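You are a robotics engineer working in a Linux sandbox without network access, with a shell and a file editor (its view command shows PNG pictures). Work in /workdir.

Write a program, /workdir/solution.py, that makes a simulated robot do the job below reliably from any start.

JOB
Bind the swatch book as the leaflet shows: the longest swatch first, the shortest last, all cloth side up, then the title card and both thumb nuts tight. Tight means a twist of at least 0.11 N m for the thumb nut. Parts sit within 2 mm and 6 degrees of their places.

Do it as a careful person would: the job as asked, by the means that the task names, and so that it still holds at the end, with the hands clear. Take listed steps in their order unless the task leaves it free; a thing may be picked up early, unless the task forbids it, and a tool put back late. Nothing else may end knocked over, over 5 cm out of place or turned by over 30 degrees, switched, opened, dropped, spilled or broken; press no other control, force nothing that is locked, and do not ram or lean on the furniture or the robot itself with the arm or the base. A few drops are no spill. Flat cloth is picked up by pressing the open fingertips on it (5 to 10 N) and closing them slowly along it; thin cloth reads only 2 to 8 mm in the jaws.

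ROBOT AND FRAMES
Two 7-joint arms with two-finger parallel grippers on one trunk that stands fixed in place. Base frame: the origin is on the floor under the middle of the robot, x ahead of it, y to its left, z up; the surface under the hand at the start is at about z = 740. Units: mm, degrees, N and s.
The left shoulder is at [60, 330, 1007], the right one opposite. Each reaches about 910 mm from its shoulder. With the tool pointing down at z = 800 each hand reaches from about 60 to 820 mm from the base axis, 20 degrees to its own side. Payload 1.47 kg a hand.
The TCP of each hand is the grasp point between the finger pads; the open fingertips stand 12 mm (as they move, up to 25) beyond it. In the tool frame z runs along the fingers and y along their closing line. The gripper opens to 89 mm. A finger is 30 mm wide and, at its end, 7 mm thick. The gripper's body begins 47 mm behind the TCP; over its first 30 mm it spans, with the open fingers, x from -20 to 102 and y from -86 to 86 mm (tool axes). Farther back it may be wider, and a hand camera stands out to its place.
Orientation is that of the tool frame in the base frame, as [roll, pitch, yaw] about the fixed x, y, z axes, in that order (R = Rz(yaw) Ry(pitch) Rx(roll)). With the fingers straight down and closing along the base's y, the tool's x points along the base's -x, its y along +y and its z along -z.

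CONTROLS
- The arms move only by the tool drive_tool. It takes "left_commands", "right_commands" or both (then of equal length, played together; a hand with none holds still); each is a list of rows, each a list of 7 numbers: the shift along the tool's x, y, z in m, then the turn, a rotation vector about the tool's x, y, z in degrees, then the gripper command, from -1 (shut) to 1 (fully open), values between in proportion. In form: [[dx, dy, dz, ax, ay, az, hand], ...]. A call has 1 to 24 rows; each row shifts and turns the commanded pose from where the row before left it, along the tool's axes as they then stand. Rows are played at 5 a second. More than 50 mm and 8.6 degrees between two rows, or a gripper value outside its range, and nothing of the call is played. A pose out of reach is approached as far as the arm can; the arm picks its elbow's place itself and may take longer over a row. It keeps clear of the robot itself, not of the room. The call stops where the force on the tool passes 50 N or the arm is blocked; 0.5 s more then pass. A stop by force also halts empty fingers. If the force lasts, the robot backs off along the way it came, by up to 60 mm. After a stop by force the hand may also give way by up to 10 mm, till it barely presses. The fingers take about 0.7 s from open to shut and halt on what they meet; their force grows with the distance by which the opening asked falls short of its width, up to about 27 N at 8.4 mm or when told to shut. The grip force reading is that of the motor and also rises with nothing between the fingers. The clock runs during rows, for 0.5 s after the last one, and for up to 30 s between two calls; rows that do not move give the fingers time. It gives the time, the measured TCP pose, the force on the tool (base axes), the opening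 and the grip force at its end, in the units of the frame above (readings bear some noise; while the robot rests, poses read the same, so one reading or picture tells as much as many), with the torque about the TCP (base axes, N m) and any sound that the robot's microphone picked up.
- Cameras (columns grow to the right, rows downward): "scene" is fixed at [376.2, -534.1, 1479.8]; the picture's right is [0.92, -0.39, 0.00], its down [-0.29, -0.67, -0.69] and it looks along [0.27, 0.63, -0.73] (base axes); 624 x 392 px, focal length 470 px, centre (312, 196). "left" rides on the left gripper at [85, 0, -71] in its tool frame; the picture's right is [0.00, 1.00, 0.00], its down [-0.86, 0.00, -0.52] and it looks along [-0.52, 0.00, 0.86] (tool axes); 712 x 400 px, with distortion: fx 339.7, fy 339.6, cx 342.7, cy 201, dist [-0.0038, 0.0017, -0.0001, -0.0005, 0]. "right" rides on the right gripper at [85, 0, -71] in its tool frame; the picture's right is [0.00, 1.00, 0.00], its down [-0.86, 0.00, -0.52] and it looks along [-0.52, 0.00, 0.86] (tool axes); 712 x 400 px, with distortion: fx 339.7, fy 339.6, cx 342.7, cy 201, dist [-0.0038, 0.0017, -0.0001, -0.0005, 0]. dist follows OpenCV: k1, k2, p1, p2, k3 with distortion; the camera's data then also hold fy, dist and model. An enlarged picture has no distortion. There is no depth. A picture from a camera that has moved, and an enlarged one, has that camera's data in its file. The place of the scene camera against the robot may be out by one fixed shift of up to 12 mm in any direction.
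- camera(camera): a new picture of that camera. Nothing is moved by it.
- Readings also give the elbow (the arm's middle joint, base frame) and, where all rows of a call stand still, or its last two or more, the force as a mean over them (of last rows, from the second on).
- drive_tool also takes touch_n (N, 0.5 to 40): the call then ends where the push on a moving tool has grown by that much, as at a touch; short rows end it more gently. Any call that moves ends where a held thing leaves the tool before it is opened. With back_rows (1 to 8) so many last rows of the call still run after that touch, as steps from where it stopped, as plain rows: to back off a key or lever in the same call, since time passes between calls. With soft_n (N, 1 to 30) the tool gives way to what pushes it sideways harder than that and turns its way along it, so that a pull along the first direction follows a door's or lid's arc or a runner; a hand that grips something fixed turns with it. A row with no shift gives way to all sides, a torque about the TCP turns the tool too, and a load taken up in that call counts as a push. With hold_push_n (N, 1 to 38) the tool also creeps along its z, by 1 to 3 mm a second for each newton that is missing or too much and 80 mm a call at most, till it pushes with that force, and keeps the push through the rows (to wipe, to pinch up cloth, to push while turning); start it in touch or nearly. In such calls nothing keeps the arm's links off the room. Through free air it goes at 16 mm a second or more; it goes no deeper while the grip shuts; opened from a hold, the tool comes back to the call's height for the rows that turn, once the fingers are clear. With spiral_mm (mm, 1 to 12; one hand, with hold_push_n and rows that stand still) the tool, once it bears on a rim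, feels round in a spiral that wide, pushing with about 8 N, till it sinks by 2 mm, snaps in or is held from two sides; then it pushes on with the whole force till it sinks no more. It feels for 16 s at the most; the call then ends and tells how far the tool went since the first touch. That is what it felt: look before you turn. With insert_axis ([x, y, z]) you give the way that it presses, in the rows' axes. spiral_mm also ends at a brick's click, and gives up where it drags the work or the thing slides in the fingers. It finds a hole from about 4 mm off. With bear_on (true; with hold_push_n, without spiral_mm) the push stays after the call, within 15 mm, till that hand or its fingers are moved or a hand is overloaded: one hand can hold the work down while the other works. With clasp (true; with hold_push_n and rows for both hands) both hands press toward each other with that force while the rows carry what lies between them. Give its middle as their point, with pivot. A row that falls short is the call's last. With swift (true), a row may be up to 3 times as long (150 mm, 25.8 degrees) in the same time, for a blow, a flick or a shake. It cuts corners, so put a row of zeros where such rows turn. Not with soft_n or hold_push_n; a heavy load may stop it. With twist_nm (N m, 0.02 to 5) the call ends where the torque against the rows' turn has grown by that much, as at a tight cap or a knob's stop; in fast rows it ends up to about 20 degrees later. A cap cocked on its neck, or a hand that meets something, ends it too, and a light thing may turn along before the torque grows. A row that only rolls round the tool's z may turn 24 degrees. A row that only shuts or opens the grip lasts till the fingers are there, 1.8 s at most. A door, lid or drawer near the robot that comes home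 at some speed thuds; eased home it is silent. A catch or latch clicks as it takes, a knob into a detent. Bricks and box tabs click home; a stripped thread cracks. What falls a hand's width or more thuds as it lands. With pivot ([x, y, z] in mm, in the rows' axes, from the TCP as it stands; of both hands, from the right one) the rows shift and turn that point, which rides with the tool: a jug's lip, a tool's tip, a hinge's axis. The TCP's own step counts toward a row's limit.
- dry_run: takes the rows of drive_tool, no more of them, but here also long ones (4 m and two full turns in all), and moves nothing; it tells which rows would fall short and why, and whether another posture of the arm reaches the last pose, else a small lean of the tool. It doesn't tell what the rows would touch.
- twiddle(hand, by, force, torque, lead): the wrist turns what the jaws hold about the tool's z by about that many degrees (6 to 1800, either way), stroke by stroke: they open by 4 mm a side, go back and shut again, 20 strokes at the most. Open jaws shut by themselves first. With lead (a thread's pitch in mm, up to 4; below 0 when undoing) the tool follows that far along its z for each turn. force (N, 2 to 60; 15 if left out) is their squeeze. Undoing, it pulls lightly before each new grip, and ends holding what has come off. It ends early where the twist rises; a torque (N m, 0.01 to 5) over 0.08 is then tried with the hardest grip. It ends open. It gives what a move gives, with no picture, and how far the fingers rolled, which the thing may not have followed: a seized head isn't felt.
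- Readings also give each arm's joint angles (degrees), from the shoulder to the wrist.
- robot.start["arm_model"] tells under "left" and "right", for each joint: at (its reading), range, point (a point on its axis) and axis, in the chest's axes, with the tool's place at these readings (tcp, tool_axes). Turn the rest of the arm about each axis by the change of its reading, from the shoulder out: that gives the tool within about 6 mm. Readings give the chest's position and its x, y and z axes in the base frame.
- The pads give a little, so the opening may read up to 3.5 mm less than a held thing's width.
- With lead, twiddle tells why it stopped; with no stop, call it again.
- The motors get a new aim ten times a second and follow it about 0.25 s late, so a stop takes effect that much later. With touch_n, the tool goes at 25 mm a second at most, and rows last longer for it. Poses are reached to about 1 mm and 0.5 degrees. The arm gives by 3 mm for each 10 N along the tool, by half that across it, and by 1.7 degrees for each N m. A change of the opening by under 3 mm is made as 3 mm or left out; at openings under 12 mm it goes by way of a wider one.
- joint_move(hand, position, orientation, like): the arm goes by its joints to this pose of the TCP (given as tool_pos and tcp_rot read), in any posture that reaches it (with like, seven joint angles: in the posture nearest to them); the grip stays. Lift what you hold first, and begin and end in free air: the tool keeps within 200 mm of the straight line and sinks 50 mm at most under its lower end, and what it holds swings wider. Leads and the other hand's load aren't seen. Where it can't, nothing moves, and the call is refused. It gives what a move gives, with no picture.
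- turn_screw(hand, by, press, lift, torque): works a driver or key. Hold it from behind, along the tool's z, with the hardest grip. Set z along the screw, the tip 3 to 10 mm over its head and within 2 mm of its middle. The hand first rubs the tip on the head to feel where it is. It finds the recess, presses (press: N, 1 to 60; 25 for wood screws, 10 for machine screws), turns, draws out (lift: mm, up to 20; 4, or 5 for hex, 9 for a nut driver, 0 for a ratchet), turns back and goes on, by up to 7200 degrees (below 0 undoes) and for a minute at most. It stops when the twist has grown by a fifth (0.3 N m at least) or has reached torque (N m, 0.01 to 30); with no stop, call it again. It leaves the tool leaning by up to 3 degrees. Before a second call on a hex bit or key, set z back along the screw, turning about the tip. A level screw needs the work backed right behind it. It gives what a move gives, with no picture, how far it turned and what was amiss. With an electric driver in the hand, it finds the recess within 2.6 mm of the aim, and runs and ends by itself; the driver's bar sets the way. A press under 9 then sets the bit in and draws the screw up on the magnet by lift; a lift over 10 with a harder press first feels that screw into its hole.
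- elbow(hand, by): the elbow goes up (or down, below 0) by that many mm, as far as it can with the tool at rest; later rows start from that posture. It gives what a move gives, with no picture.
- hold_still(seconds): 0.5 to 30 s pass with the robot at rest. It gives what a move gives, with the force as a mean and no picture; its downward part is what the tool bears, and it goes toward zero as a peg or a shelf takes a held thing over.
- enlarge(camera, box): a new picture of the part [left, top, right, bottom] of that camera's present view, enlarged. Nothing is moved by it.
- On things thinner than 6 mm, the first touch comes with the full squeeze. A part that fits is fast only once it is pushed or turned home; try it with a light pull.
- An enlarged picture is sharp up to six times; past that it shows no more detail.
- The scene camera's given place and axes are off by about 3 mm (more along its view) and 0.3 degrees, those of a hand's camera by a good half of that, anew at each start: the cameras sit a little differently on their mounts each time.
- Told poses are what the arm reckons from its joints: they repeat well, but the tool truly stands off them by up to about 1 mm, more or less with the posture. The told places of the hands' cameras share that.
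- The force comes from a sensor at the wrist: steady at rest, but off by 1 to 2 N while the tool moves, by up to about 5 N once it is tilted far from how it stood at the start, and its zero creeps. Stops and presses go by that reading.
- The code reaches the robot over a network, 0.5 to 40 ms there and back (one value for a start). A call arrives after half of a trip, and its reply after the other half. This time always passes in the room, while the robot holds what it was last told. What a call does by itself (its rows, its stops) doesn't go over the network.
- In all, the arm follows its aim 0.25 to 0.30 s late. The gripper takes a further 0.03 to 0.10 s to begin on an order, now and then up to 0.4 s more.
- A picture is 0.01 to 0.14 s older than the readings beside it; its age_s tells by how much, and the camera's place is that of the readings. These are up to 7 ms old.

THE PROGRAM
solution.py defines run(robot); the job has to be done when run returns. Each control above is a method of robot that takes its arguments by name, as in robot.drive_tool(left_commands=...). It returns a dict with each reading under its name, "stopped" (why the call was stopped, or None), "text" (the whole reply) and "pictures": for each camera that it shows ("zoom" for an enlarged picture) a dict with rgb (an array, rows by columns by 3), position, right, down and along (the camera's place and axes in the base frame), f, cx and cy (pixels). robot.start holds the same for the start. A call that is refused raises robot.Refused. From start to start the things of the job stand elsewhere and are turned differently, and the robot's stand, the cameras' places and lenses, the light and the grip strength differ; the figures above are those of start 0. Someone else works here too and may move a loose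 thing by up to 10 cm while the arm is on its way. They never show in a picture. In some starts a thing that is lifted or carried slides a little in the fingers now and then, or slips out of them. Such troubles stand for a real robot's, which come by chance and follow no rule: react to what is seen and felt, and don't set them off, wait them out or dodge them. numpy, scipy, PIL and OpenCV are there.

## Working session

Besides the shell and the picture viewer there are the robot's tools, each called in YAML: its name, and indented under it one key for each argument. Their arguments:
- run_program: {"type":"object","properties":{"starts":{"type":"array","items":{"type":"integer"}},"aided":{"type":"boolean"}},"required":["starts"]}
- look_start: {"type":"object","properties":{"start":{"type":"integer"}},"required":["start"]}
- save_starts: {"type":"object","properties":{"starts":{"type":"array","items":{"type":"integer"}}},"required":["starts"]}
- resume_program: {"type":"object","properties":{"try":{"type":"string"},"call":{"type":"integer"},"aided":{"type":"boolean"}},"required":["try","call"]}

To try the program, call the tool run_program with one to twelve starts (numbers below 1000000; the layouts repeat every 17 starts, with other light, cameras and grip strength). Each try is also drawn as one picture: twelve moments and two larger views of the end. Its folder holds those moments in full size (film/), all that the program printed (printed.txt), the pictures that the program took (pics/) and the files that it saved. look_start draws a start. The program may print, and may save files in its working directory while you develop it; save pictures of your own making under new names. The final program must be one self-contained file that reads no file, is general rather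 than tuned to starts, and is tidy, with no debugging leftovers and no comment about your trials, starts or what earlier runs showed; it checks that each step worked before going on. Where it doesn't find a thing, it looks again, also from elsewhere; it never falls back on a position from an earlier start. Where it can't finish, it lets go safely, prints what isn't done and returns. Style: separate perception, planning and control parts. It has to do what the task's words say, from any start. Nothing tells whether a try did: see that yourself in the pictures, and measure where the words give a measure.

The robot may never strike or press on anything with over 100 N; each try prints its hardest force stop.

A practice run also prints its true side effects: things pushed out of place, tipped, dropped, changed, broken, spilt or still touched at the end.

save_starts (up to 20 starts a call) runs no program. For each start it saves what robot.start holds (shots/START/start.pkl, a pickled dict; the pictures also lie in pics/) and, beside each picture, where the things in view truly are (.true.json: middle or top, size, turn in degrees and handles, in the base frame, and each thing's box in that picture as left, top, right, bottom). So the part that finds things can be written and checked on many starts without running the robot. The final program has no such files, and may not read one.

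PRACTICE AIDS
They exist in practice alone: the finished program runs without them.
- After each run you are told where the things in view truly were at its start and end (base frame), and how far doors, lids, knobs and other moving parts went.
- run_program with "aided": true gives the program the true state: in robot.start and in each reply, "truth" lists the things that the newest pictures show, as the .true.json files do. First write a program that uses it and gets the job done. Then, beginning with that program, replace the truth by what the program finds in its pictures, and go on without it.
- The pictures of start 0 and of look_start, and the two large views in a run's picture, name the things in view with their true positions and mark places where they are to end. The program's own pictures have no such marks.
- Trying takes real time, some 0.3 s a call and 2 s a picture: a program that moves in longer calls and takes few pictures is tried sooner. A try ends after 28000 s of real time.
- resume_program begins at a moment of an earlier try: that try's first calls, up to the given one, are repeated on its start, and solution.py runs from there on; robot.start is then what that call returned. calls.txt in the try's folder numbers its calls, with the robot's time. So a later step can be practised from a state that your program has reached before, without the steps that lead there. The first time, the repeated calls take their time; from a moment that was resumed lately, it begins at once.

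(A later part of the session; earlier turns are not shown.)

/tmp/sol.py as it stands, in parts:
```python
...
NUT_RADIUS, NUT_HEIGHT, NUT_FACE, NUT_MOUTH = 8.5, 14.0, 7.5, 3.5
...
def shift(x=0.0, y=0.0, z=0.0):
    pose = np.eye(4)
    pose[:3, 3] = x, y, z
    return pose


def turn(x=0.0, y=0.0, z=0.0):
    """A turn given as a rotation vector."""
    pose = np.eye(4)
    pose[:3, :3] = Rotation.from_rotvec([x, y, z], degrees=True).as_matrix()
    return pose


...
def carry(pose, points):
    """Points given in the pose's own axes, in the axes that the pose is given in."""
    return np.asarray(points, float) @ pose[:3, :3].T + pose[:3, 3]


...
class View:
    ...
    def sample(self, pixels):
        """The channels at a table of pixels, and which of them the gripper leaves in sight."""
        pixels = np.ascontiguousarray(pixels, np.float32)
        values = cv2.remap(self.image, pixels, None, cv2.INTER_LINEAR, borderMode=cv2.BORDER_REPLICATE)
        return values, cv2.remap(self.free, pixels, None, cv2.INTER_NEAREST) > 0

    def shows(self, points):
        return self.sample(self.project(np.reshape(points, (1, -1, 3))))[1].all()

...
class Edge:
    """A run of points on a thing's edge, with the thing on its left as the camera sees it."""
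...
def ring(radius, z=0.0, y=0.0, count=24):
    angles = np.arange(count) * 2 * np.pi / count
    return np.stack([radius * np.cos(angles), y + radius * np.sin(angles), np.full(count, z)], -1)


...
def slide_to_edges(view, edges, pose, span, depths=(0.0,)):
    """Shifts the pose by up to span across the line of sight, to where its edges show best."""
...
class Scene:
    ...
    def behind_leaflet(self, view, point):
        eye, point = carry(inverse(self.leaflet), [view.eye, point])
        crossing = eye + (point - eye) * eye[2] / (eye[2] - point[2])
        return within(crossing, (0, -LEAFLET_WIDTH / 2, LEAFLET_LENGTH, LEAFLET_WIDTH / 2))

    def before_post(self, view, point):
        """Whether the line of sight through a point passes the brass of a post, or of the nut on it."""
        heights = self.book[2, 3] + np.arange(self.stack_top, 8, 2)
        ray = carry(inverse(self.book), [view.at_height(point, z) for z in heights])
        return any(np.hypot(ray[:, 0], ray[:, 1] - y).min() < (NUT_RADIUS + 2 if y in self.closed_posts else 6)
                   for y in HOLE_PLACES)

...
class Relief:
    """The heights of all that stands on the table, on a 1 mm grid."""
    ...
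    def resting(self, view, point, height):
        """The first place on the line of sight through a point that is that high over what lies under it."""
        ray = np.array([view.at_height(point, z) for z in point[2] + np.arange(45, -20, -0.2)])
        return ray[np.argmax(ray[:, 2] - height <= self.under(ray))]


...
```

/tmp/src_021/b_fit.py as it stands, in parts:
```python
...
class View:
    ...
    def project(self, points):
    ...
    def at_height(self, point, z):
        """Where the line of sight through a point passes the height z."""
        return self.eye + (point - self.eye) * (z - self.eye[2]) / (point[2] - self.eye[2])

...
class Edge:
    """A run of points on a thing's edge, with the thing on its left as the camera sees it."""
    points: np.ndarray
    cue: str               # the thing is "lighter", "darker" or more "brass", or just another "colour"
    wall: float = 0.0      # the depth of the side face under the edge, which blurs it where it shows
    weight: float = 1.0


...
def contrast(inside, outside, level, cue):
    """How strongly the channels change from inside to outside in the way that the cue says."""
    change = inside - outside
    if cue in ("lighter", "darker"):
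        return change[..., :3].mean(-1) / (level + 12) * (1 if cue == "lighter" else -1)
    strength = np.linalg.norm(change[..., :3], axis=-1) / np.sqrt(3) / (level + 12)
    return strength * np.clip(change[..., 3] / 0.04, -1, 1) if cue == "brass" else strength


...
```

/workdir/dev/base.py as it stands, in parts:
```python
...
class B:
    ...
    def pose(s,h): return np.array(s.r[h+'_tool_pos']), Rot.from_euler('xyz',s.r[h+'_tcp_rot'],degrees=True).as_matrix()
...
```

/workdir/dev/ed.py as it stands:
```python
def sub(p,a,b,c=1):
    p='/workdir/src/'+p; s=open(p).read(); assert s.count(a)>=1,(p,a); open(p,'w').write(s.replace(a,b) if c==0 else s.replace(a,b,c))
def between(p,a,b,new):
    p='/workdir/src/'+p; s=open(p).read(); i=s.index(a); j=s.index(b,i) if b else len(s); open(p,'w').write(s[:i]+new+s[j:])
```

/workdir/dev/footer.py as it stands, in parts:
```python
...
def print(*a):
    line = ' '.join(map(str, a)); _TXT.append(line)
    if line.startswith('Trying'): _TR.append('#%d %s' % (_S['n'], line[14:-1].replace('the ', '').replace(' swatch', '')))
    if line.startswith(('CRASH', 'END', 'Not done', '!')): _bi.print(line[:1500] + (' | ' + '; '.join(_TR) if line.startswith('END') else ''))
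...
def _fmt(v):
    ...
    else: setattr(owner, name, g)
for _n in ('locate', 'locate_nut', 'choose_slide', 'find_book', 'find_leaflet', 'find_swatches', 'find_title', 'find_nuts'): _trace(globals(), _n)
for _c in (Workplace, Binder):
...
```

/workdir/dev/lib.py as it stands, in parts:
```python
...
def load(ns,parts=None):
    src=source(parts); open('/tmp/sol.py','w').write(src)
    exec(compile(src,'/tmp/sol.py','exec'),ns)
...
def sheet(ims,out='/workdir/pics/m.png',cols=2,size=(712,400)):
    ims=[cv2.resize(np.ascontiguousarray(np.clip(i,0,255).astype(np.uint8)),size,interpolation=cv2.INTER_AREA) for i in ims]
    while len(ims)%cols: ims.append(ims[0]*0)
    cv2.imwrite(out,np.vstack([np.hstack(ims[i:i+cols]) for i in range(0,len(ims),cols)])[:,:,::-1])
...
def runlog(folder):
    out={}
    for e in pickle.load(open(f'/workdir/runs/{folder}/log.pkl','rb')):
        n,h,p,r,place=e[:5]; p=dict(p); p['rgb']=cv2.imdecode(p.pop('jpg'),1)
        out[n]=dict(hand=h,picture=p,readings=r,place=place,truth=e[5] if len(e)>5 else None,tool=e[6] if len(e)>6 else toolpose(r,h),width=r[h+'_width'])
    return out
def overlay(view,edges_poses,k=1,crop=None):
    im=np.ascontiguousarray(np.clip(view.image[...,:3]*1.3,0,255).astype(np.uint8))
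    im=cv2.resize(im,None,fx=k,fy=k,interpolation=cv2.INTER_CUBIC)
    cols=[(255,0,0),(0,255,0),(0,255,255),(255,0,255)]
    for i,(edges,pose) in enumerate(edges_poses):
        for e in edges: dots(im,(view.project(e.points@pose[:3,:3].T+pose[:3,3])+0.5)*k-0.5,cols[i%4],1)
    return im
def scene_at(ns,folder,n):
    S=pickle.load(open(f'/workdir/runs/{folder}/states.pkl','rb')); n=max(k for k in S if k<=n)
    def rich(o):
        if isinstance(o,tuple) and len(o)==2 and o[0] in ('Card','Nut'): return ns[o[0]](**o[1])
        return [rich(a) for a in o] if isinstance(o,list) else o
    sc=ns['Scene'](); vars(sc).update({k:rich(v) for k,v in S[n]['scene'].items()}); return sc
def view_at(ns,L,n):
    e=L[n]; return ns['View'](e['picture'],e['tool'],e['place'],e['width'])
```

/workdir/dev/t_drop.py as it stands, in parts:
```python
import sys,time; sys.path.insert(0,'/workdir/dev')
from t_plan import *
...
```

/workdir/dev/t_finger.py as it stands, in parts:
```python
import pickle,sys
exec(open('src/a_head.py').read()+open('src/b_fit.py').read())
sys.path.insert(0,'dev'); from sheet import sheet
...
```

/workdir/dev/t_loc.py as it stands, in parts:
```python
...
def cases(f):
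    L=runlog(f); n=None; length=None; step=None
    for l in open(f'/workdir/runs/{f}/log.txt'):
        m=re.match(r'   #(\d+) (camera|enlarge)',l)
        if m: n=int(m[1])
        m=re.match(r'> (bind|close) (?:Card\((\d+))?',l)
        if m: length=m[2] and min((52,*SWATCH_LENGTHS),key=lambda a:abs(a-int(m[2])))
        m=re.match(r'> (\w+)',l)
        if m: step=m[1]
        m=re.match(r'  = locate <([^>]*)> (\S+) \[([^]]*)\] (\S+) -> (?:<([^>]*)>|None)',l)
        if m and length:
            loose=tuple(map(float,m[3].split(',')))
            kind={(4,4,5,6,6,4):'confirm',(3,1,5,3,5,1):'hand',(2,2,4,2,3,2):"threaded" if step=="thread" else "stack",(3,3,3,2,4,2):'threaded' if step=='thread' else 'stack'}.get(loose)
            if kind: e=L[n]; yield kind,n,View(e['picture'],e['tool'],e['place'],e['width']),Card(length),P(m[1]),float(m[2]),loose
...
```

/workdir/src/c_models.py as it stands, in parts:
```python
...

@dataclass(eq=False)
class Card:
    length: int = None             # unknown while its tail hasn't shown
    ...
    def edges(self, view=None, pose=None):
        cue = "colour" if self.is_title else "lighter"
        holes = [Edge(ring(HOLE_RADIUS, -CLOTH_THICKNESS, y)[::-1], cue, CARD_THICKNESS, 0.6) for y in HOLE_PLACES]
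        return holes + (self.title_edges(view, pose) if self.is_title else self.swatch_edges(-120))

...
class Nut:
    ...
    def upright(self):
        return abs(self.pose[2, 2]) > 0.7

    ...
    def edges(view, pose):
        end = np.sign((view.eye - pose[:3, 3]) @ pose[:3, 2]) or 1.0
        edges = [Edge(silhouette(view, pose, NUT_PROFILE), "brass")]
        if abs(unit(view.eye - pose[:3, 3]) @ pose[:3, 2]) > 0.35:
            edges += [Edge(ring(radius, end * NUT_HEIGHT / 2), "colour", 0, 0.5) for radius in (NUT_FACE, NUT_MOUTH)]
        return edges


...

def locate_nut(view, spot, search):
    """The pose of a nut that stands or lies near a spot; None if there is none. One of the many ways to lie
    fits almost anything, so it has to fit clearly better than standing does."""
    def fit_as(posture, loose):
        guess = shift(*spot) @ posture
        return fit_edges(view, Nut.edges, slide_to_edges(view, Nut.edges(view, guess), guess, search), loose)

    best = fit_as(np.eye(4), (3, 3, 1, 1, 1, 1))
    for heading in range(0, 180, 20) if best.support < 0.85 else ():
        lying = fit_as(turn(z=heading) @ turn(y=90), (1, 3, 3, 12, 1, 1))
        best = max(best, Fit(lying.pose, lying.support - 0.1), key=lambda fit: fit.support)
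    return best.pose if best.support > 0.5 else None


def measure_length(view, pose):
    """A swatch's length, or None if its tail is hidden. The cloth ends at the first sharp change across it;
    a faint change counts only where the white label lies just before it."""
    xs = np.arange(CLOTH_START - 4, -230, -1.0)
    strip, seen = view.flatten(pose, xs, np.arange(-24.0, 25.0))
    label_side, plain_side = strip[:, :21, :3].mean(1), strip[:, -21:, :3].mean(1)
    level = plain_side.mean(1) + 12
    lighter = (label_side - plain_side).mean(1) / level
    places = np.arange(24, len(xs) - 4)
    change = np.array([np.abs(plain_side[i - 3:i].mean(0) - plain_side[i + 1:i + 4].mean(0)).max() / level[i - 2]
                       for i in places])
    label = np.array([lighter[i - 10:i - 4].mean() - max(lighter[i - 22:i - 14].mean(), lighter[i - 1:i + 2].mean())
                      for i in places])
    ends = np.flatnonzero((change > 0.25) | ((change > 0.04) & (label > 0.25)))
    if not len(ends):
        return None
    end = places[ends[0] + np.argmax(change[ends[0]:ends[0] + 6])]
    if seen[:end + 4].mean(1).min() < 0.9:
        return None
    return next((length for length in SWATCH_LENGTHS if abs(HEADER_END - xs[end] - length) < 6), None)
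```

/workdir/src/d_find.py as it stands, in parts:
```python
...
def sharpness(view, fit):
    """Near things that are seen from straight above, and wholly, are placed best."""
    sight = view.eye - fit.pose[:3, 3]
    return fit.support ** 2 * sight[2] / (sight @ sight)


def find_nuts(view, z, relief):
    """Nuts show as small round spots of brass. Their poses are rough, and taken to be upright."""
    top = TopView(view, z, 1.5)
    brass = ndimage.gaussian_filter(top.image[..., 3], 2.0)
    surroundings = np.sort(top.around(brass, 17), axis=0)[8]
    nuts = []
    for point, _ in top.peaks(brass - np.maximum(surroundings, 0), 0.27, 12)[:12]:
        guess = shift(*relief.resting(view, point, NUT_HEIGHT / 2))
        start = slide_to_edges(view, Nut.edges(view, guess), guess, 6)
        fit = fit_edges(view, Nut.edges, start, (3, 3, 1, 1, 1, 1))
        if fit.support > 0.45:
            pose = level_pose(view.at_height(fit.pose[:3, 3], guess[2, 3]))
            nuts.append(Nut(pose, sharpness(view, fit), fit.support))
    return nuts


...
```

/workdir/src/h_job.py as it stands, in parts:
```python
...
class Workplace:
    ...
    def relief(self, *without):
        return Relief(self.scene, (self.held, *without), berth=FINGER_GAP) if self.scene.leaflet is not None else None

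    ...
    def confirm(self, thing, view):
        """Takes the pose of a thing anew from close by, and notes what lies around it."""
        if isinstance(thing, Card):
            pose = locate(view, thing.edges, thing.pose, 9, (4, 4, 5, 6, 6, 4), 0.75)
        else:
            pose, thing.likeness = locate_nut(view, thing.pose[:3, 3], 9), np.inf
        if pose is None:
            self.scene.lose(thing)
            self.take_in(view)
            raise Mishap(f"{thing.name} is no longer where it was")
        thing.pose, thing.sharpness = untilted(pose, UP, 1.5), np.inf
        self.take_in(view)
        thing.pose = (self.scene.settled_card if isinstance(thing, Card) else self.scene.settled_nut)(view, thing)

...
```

View /workdir/pics/m.png

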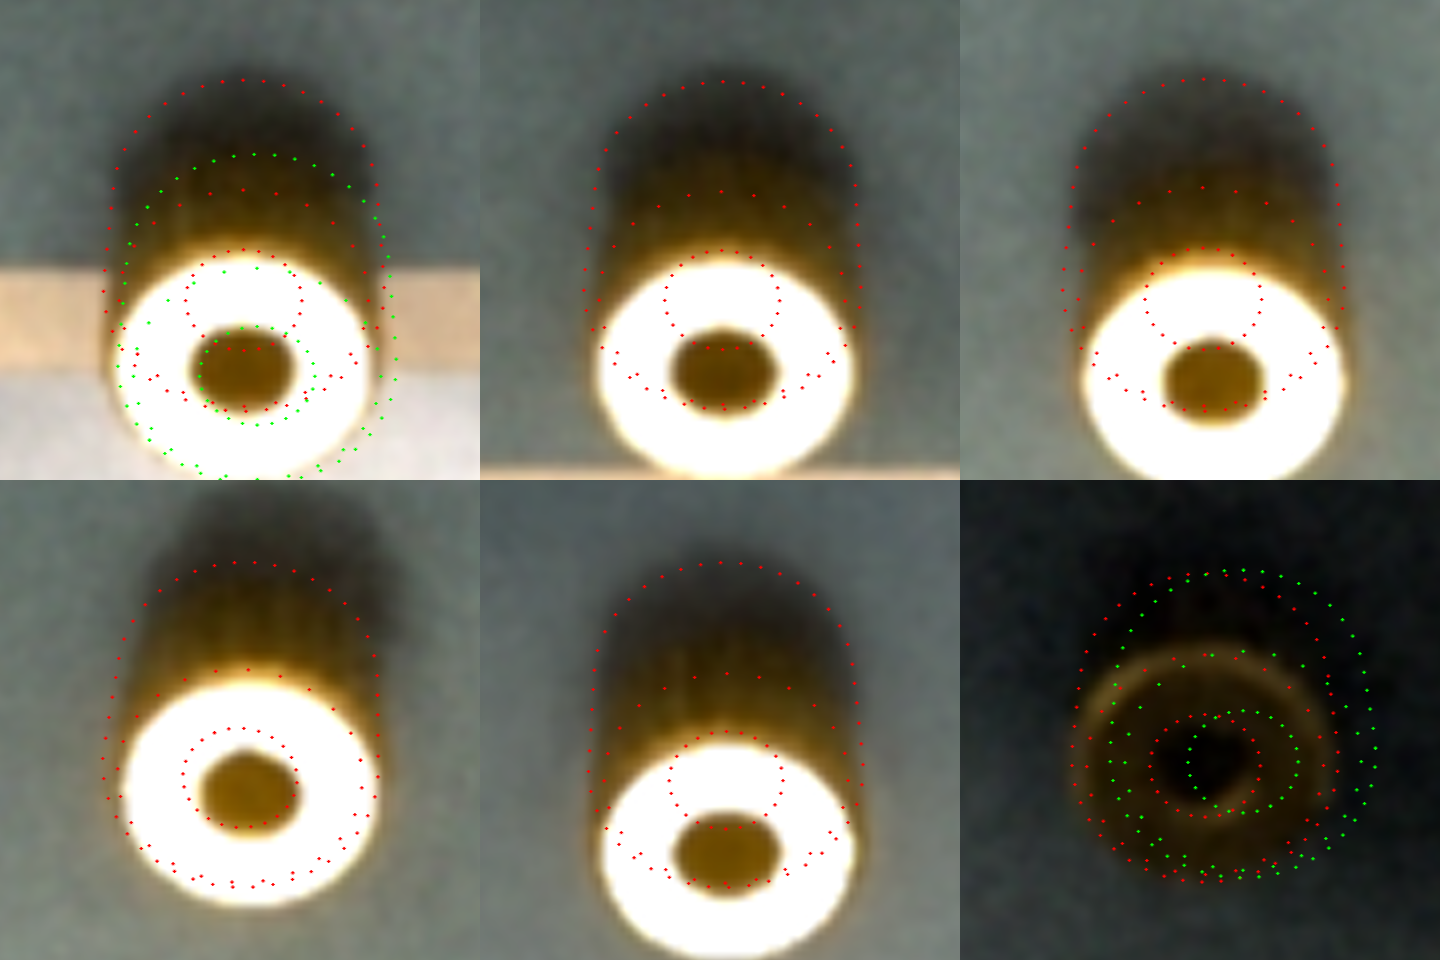

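```bash
cd /workdir && python - <<'E'
import sys; sys.path.insert(0,'dev')
from ed import *
sub('b_fit.py','''    return strength * np.clip(change[..., 3] / 0.04, -1, 1) if cue == "brass" else strength
''','''    if cue == "colour":
        return strength
    glare = np.clip((inside[..., :3].min(-1) - 190) / 15, 0, 2) * (change[..., 2] > 0) * (cue == "shiny brass")
    return strength * np.clip(change[..., 3] / 0.04 + glare, -1, 1)
''')
sub('b_fit.py','''    cue: str               # the thing is "lighter", "darker" or more "brass", or just another "colour"
''','''    cue: str               # the thing is "lighter", "darker", another "colour", "brass" or "shiny brass" that may glare
''')
sub('c_models.py','NUT_PROFILE), "brass")','NUT_PROFILE), "shiny brass")')
E
cat > dev/t_nutsup.py <<'E'
import sys,re,glob,os; sys.path.insert(0,'/workdir/dev')
from lib import *; load(globals(),'abcdef')
if not os.path.exists('/tmp/nutset.pkl'):
    D=[]
    for d in sorted(glob.glob('/workdir/runs/0[12][0-9]*')):
        if not os.path.exists(d+'/log.txt') or os.path.basename(d)<'018': continue
        T=open(d+'/log.txt').read().split('\n'); L=None; n=None
        for line in T:
            m=re.match(r'\s+#(\d+) camera',line)
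            if m: n=int(m[1])
            m=re.match(r'> confirm Nut\(<([-\d. ]+)\|',line)
            if m:
                L=L or runlog(os.path.basename(d)); D.append((os.path.basename(d),n,np.array(m[1].split(),float),L[n]))
    pickle.dump(D,open('/tmp/nutset.pkl','wb'))
D=pickle.load(open('/tmp/nutset.pkl','rb'))
_f=fit_edges; F=[]
def fit_edges(*a,**k):
    r=_f(*a,**k); F.append(r); return r
ims=[]; rng=np.random.default_rng(0)
for f,n,spot,e in D:
    v=view_at(globals(),{0:e},0); F.clear(); p=locate_nut(v,spot,9); s=[f.support for f in F]
    Q=[locate_nut(v,spot+np.append(rng.uniform(-4,4,2),0),9) for _ in range(3)] if 'var' in sys.argv else []
    var=[None if q is None or p is None else round(float(np.linalg.norm((v.at_height(q[:3,3],spot[2])-v.at_height(p[:3,3],spot[2])))),1) for q in Q]
    t='%s/%d up%.2f b%.2f'%(f[1:3]+'_'+f[9:],n,s[0],max(s)); 
    if any(a is None or a>0.8 for a in var): print(t,var)
    k=4; im=overlay(v,[] if p is None else [(Nut.edges(v,p),p)],k); c=np.clip((v.project(spot if p is None else p[:3,3])*k).astype(int),110,(2700,1490)); im=im[c[1]-110:c[1]+110,c[0]-110:c[0]+110].copy()
    g=255/np.percentile(im,99); im=np.clip(im*min(max(g,1),3),0,255).astype(np.uint8)
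    cv2.putText(im,t,(2,14),0,0.5,(0,255,255),1); ims.append(im)
print(len(ims)); sheet(ims,cols=9,size=(220,220))
E
rm -f /tmp/nutset.pkl; time python dev/t_nutsup.py var
```

```text
19_0/305 up0.51 b0.67 [0.0, 0.9, 1.0]
22_13/52 up0.35 b0.62 [None, 0.1, None]
22_13/55 up0.39 b0.54 [None, None, None]
22_13/66 up0.40 b0.54 [None, None, None]
22_5/67 up0.39 b0.56 [None, None, None]
22_5/71 up0.31 b0.54 [None, None, None]
22_5/79 up0.27 b0.65 [12.5, 12.5, 0.1]
22_5/83 up0.24 b0.60 [None, None, None]
22_5/95 up0.19 b0.54 [None, None, None]
22_5/99 up0.16 b0.58 [None, None, None]
23_29/200 up0.06 b0.08 [None, None, None]
23_29/229 up0.56 b0.60 [0.2, 4.7, 0.2]
23_29/242 up0.48 b0.65 [None, 5.2, 0.5]
23_29/264 up0.70 b0.70 [4.5, 6.2, 4.6]
23_29/292 up0.53 b0.60 [1.6, 0.1, 0.1]
23_29/305 up0.56 b0.58 [5.0, 0.0, 0.0]
23_31/193 up0.58 b0.58 [0.0, 0.2, 5.3]
66
real	0m52.367s
user	0m46.886s
sys	0m0.575s
```

View /workdir/pics/m.png

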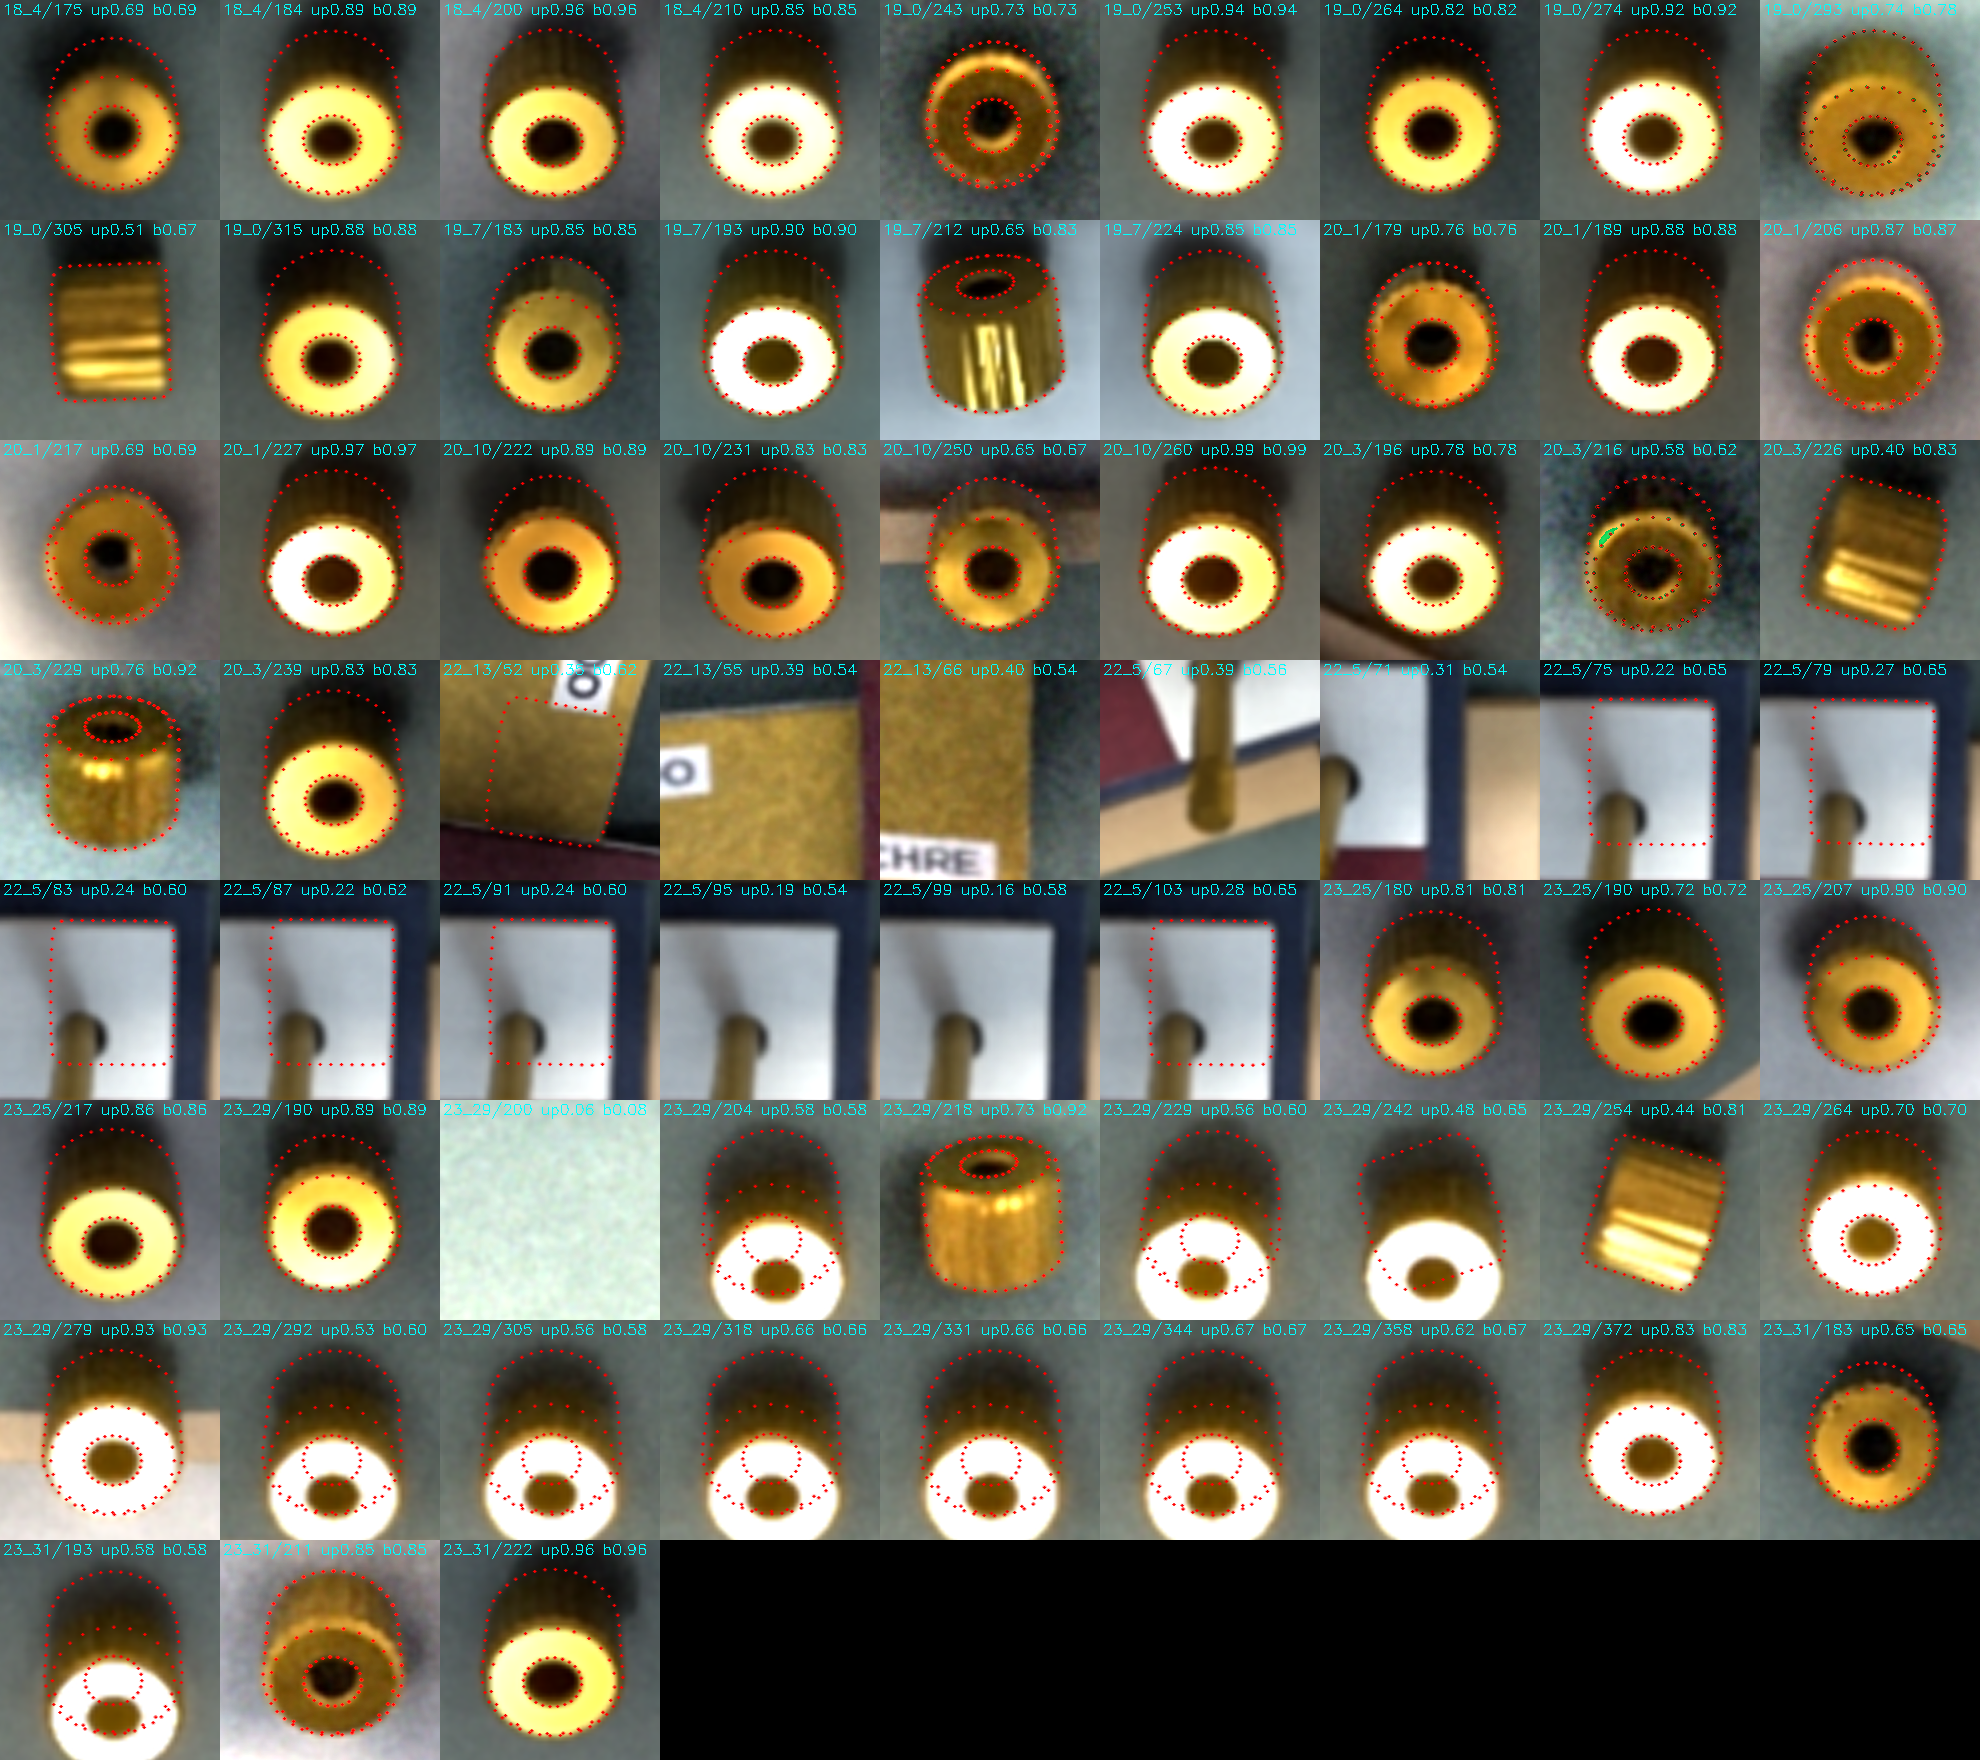

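```bash
cd /workdir && python - <<'E'
import sys; sys.path.insert(0,'dev')
from ed import *
sub('c_models.py','''            edges += [Edge(ring(radius, end * NUT_HEIGHT / 2), "colour", 0, 0.5) for radius in (NUT_FACE, NUT_MOUTH)]
''','''            edges += [Edge(ring(radius, end * NUT_HEIGHT / 2)[::end], cue, 0, weight)
                      for radius, cue, weight in ((NUT_FACE, "colour", 0.5), (NUT_MOUTH, "darker", 1.0))]
''')
sub('c_models.py','''        end = np.sign((view.eye - pose[:3, 3]) @ pose[:3, 2]) or 1.0
''','''        end = 1 if (view.eye - pose[:3, 3]) @ pose[:3, 2] > 0 else -1
''')
E
time python dev/t_nutsup.py var
```

```text
19_0/305 up0.52 b0.67 [0.0, 0.9, 1.0]
20_3/216 up0.52 b0.62 [0.9, 0.8, 0.9]
22_13/52 up0.26 b0.62 [None, 0.1, None]
22_13/55 up0.33 b0.54 [None, None, None]
22_13/66 up0.26 b0.54 [None, None, None]
22_5/67 up0.31 b0.56 [None, None, None]
22_5/71 up0.29 b0.54 [None, None, None]
22_5/79 up0.25 b0.65 [12.5, 12.5, 0.1]
22_5/83 up0.25 b0.60 [None, None, None]
22_5/95 up0.26 b0.54 [None, None, None]
22_5/99 up0.24 b0.58 [None, None, None]
23_29/200 up0.05 b0.14 [None, None, None]
66
real	0m38.799s
user	0m36.402s
sys	0m0.198s
```

View /workdir/pics/m.png

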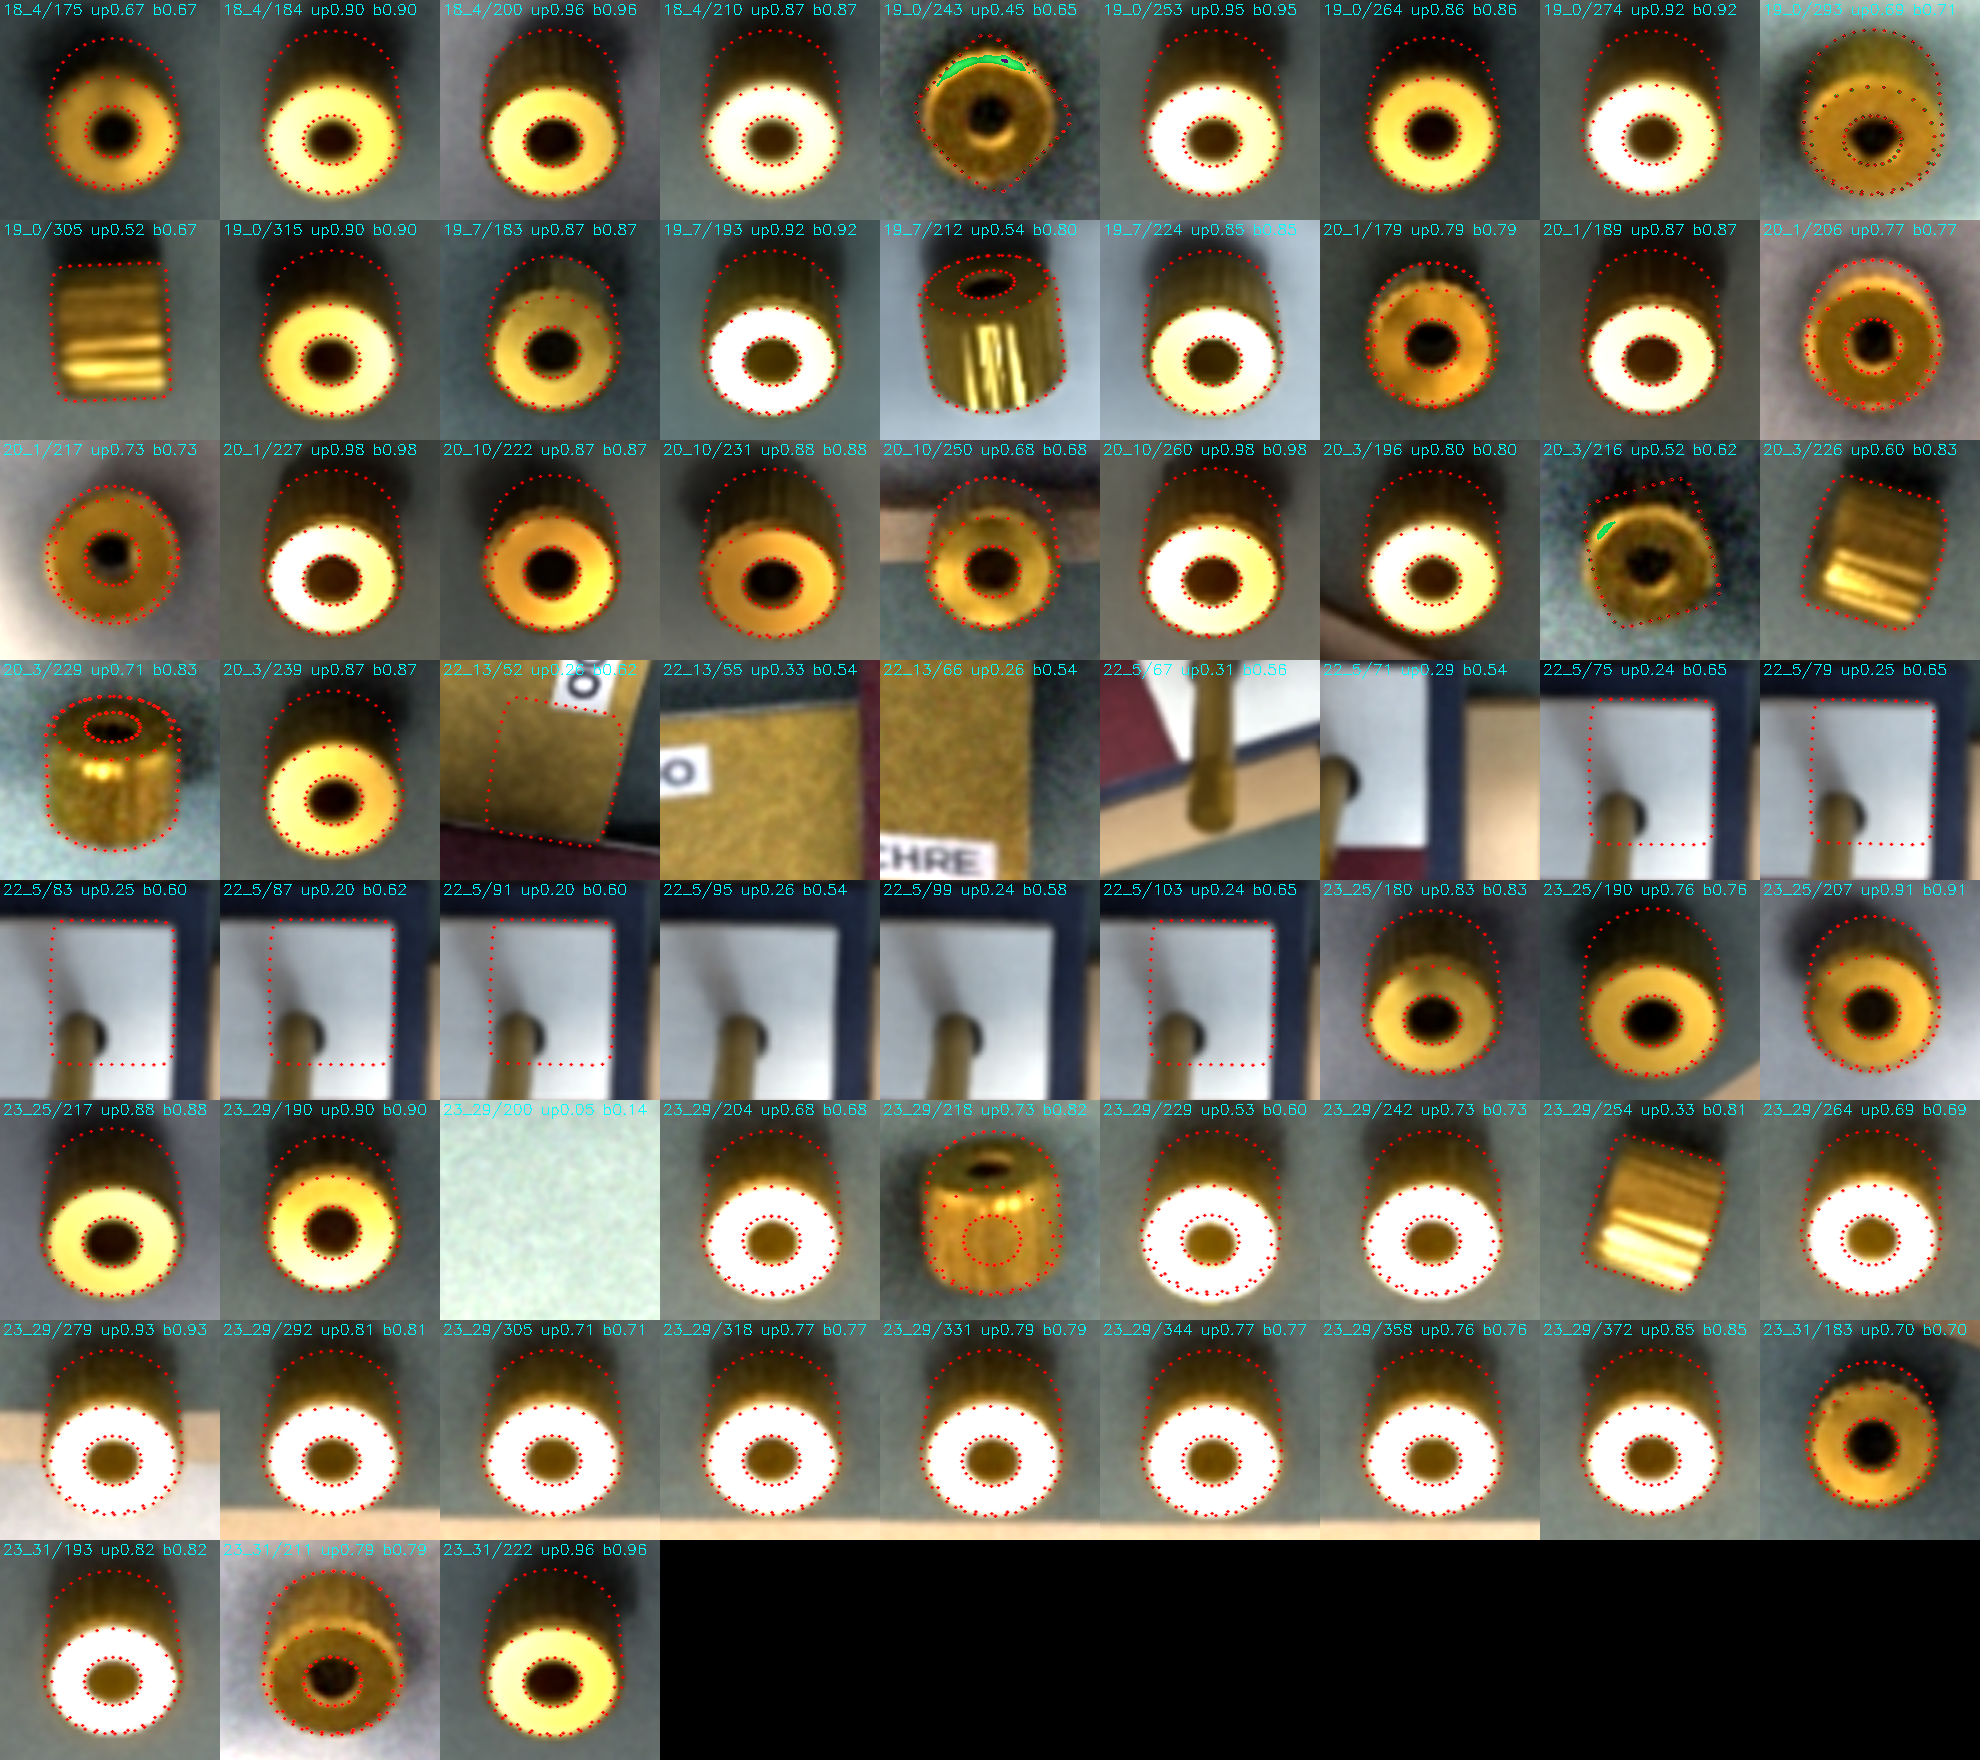

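```bash
cd /workdir && python - <<'E'
import sys; sys.path.insert(0,'dev')
from ed import *
between('c_models.py','def locate_nut(view','def measure_length','''def fit_nut(view, spot, search):
    """The best fit of a nut that stands or lies near a spot. One that stands shows a dark bore in its face."""
    def fit_as(posture, loose):
        guess = shift(*spot) @ posture
        return fit_edges(view, Nut.edges, slide_to_edges(view, Nut.edges(view, guess), guess, search), loose)

    def channels(pose, radius, z):
        return np.median(view.sample(view.project(carry(pose, ring(radius, z)))[None])[0][0], axis=0)

    fits = [fit_as(np.eye(4), (3, 3, 1, 1, 1, 1))]
    bore, face = (channels(fits[0].pose, radius, NUT_HEIGHT / 2)[:3].mean() for radius in (1.0, 5.5))
    fits[0].support += 0.25 if bore < 0.7 * face else -0.25
    for heading in range(0, 180, 20) if fits[0].support < 0.9 else ():
        fit = fit_as(turn(z=heading) @ turn(y=90), (1, 3, 3, 12, 1, 1))
        fits += [fit] if channels(fit.pose @ turn(y=90), 4.0, 0)[3] > 0.2 else []
    return max(fits, key=lambda fit: fit.support)


''')
between('d_find.py','        guess = shift(*relief.resting','    return nuts','''        spot = relief.resting(view, point, NUT_HEIGHT / 2)
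        fit = fit_nut(view, spot, 6)
        if fit.support > NUT_LIKENESS:
            pose = shift(*view.at_height(fit.pose[:3, 3], spot[2]) - fit.pose[:3, 3]) @ fit.pose
            nuts.append(Nut(pose, sharpness(view, fit), fit.support))
''')
sub('d_find.py','"""Nuts show as small round spots of brass. Their poses are rough, and taken to be upright."""','"""Nuts show as small spots of brass."""')
sub('c_models.py','''@dataclass(eq=False)
class Card:''','''NUT_LIKENESS = 0.58              # the least support of a nut's fit


@dataclass(eq=False)
class Card:''')
sub('h_job.py','''            pose, thing.likeness = locate_nut(view, thing.pose[:3, 3], 9), np.inf
''','''            fit, thing.likeness = fit_nut(view, thing.pose[:3, 3], 9), np.inf
            pose = fit.pose if fit.support > NUT_LIKENESS else None
''')
E
sed -i "s/'locate_nut', //" dev/footer.py; cat >> dev/footer.py <<'E'
_fit_nut = fit_nut
def fit_nut(view, spot, search):
    r = _fit_nut(view, spot, search)
    if search > 6: print('  = fit_nut', _fmt(r))
    return r
E
sed -i 's/^D=pickle.load.*/&\ndef locate_nut(*a):\n    global last; last=fit_nut(*a); return last.pose if last.support>NUT_LIKENESS else None/; s/s=\[f.support for f in F\]/s=[F[0].support,last.support]/; s/s\[0\],max(s))/s[0],s[1])/' dev/t_nutsup.py; time python dev/t_nutsup.py var
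cat > dev/t_findnut.py <<'E'
import sys,re,glob,os; sys.path.insert(0,'/workdir/dev')
from lib import *; load(globals(),'abcdef')
from multiprocessing import Pool
NUT_LIKENESS=0.3
def one(f):
    L=runlog(f); out=[]
    for n,e in L.items():
        if 'dist' not in e['picture'] or not e['truth'] or n<18: continue
        try: sc=scene_at(globals(),f,max(n,30))
        except ValueError: continue
        v=view_at(globals(),L,n); T=[t for t in e['truth'] if t['name']=='thumb nut']
        N=[x for x in find_nuts(v,756.,Relief(sc,sc.nuts,with_posts=False)) if not (sc.behind_leaflet(v,x.pose[:3,3]) or sc.before_post(v,x.pose[:3,3]))]
        for x in N:
            d=min([np.linalg.norm(x.pose[:2,3]-t['centre'][:2]) for t in T]+[99]); out.append((f,n,'real' if d<9 else 'phantom',x.likeness,x.upright,d,x.pose[:3,3]))
        for t in T:
            c=np.array(t['centre'],float)
            if v.shows(c+ring(12)) and np.linalg.norm(v.eye-c)<420 and not any(np.linalg.norm(x.pose[:2,3]-c[:2])<9 for x in N): out.append((f,n,'missed',0,t['tilt']<45,np.linalg.norm(v.eye-c),c))
    return out
if __name__=='__main__':
    R=sum(Pool(4).map(one,sys.argv[1:]),[])
    for k in ('real','phantom'):
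        for up in (True,False):
            a=np.array([r[3] for r in R if r[2]==k and r[4]==up]); print(k,'up' if up else 'lying',len(a),np.percentile(a,[0,5,25,50,75,95,100]) if len(a) else '', (a>0.58).sum())
    print('err',np.percentile([r[5] for r in R if r[2]=='real'],[50,90,100]))
    for r in [r for r in R if r[2]=='missed'][:12]+sorted([r for r in R if r[2]=='phantom'],key=lambda r:-r[3])[:12]: print(r)
E
nproc; time python dev/t_findnut.py 021_start13 021_start2 021_start5 021_start6 022_start13 022_start2 022_start5 022_start6
```

```text
19_0/305 up0.27 b0.67 [0.0, 0.9, 1.0]
22_13/52 up0.01 b0.62 [None, 0.1, None]
22_13/55 up0.08 b0.54 [None, None, None]
22_13/66 up0.01 b0.54 [None, None, None]
22_5/67 up0.06 b0.56 [None, None, None]
22_5/71 up0.54 b0.54 [None, None, None]
22_5/75 up-0.01 b-0.01 [None, None, None]
22_5/79 up0.00 b0.00 [None, None, None]
22_5/83 up0.00 b0.00 [None, None, None]
22_5/87 up-0.05 b-0.05 [None, None, None]
22_5/91 up-0.05 b-0.05 [None, None, None]
22_5/95 up0.01 b0.01 [None, None, None]
22_5/99 up-0.01 b-0.01 [None, None, None]
22_5/103 up-0.01 b-0.01 [None, None, None]
23_29/200 up-0.20 b-0.20 [None, None, None]
66
2
real up 18 [0.9  0.93 1.   1.06 1.13 1.19 1.2 ] 18
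real lying 19 [0.54 0.59 0.63 0.68 0.74 0.8  0.8 ] 18
phantom up 14 [0.44 0.51 0.59 0.6  0.63 0.66 0.67] 12
phantom lying 77 [0.3  0.32 0.39 0.46 0.54 0.73 0.75] 16
err [1.28 2.47 4.13]
('022_start2', 237, 'phantom', np.float64(0.75), np.False_, 99, array([554.65, 137.94, 774.4 ]))
('022_start2', 241, 'phantom', np.float64(0.75), np.False_, 99, array([554.83, 138.32, 774.4 ]))
('022_start2', 261, 'phantom', np.float64(0.75), np.False_, 99, array([554.73, 138.  , 774.4 ]))
('022_start2', 218, 'phantom', np.float64(0.7291666666666666), np.False_, 99, array([556.22, 140.51, 774.4 ]))
('022_start2', 249, 'phantom', np.float64(0.7291666666666666), np.False_, 99, array([555.07, 138.09, 774.4 ]))
('022_start2', 253, 'phantom', np.float64(0.7291666666666666), np.False_, 99, array([555.11, 138.03, 774.4 ]))
('022_start2', 257, 'phantom', np.float64(0.7291666666666666), np.False_, 99, array([554.85, 138.01, 774.4 ]))
('022_start13', 88, 'phantom', np.float64(0.7083333333333334), np.False_, 99, array([533.13,  92.92, 765.8 ]))
('022_start2', 233, 'phantom', np.float64(0.7083333333333334), np.False_, 99, array([554.89, 137.92, 774.4 ]))
('022_start2', 245, 'phantom', np.float64(0.7083333333333334), np.False_, 99, array([554.82, 138.25, 774.4 ]))
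('022_start5', 97, 'phantom', np.float64(0.6666666666666667), np.True_, np.float64(13.8010443681094), array([462.58, 173.67, 756.4 ]))
('022_start2', 251, 'phantom', np.float64(0.6488095238095238), np.True_, 99, array([549.16, 139.18, 774.4 ]))
real	0m24.787s
user	0m22.237s
sys	0m0.205s

real	0m21.885s
user	0m38.280s
sys	0m0.770s
```

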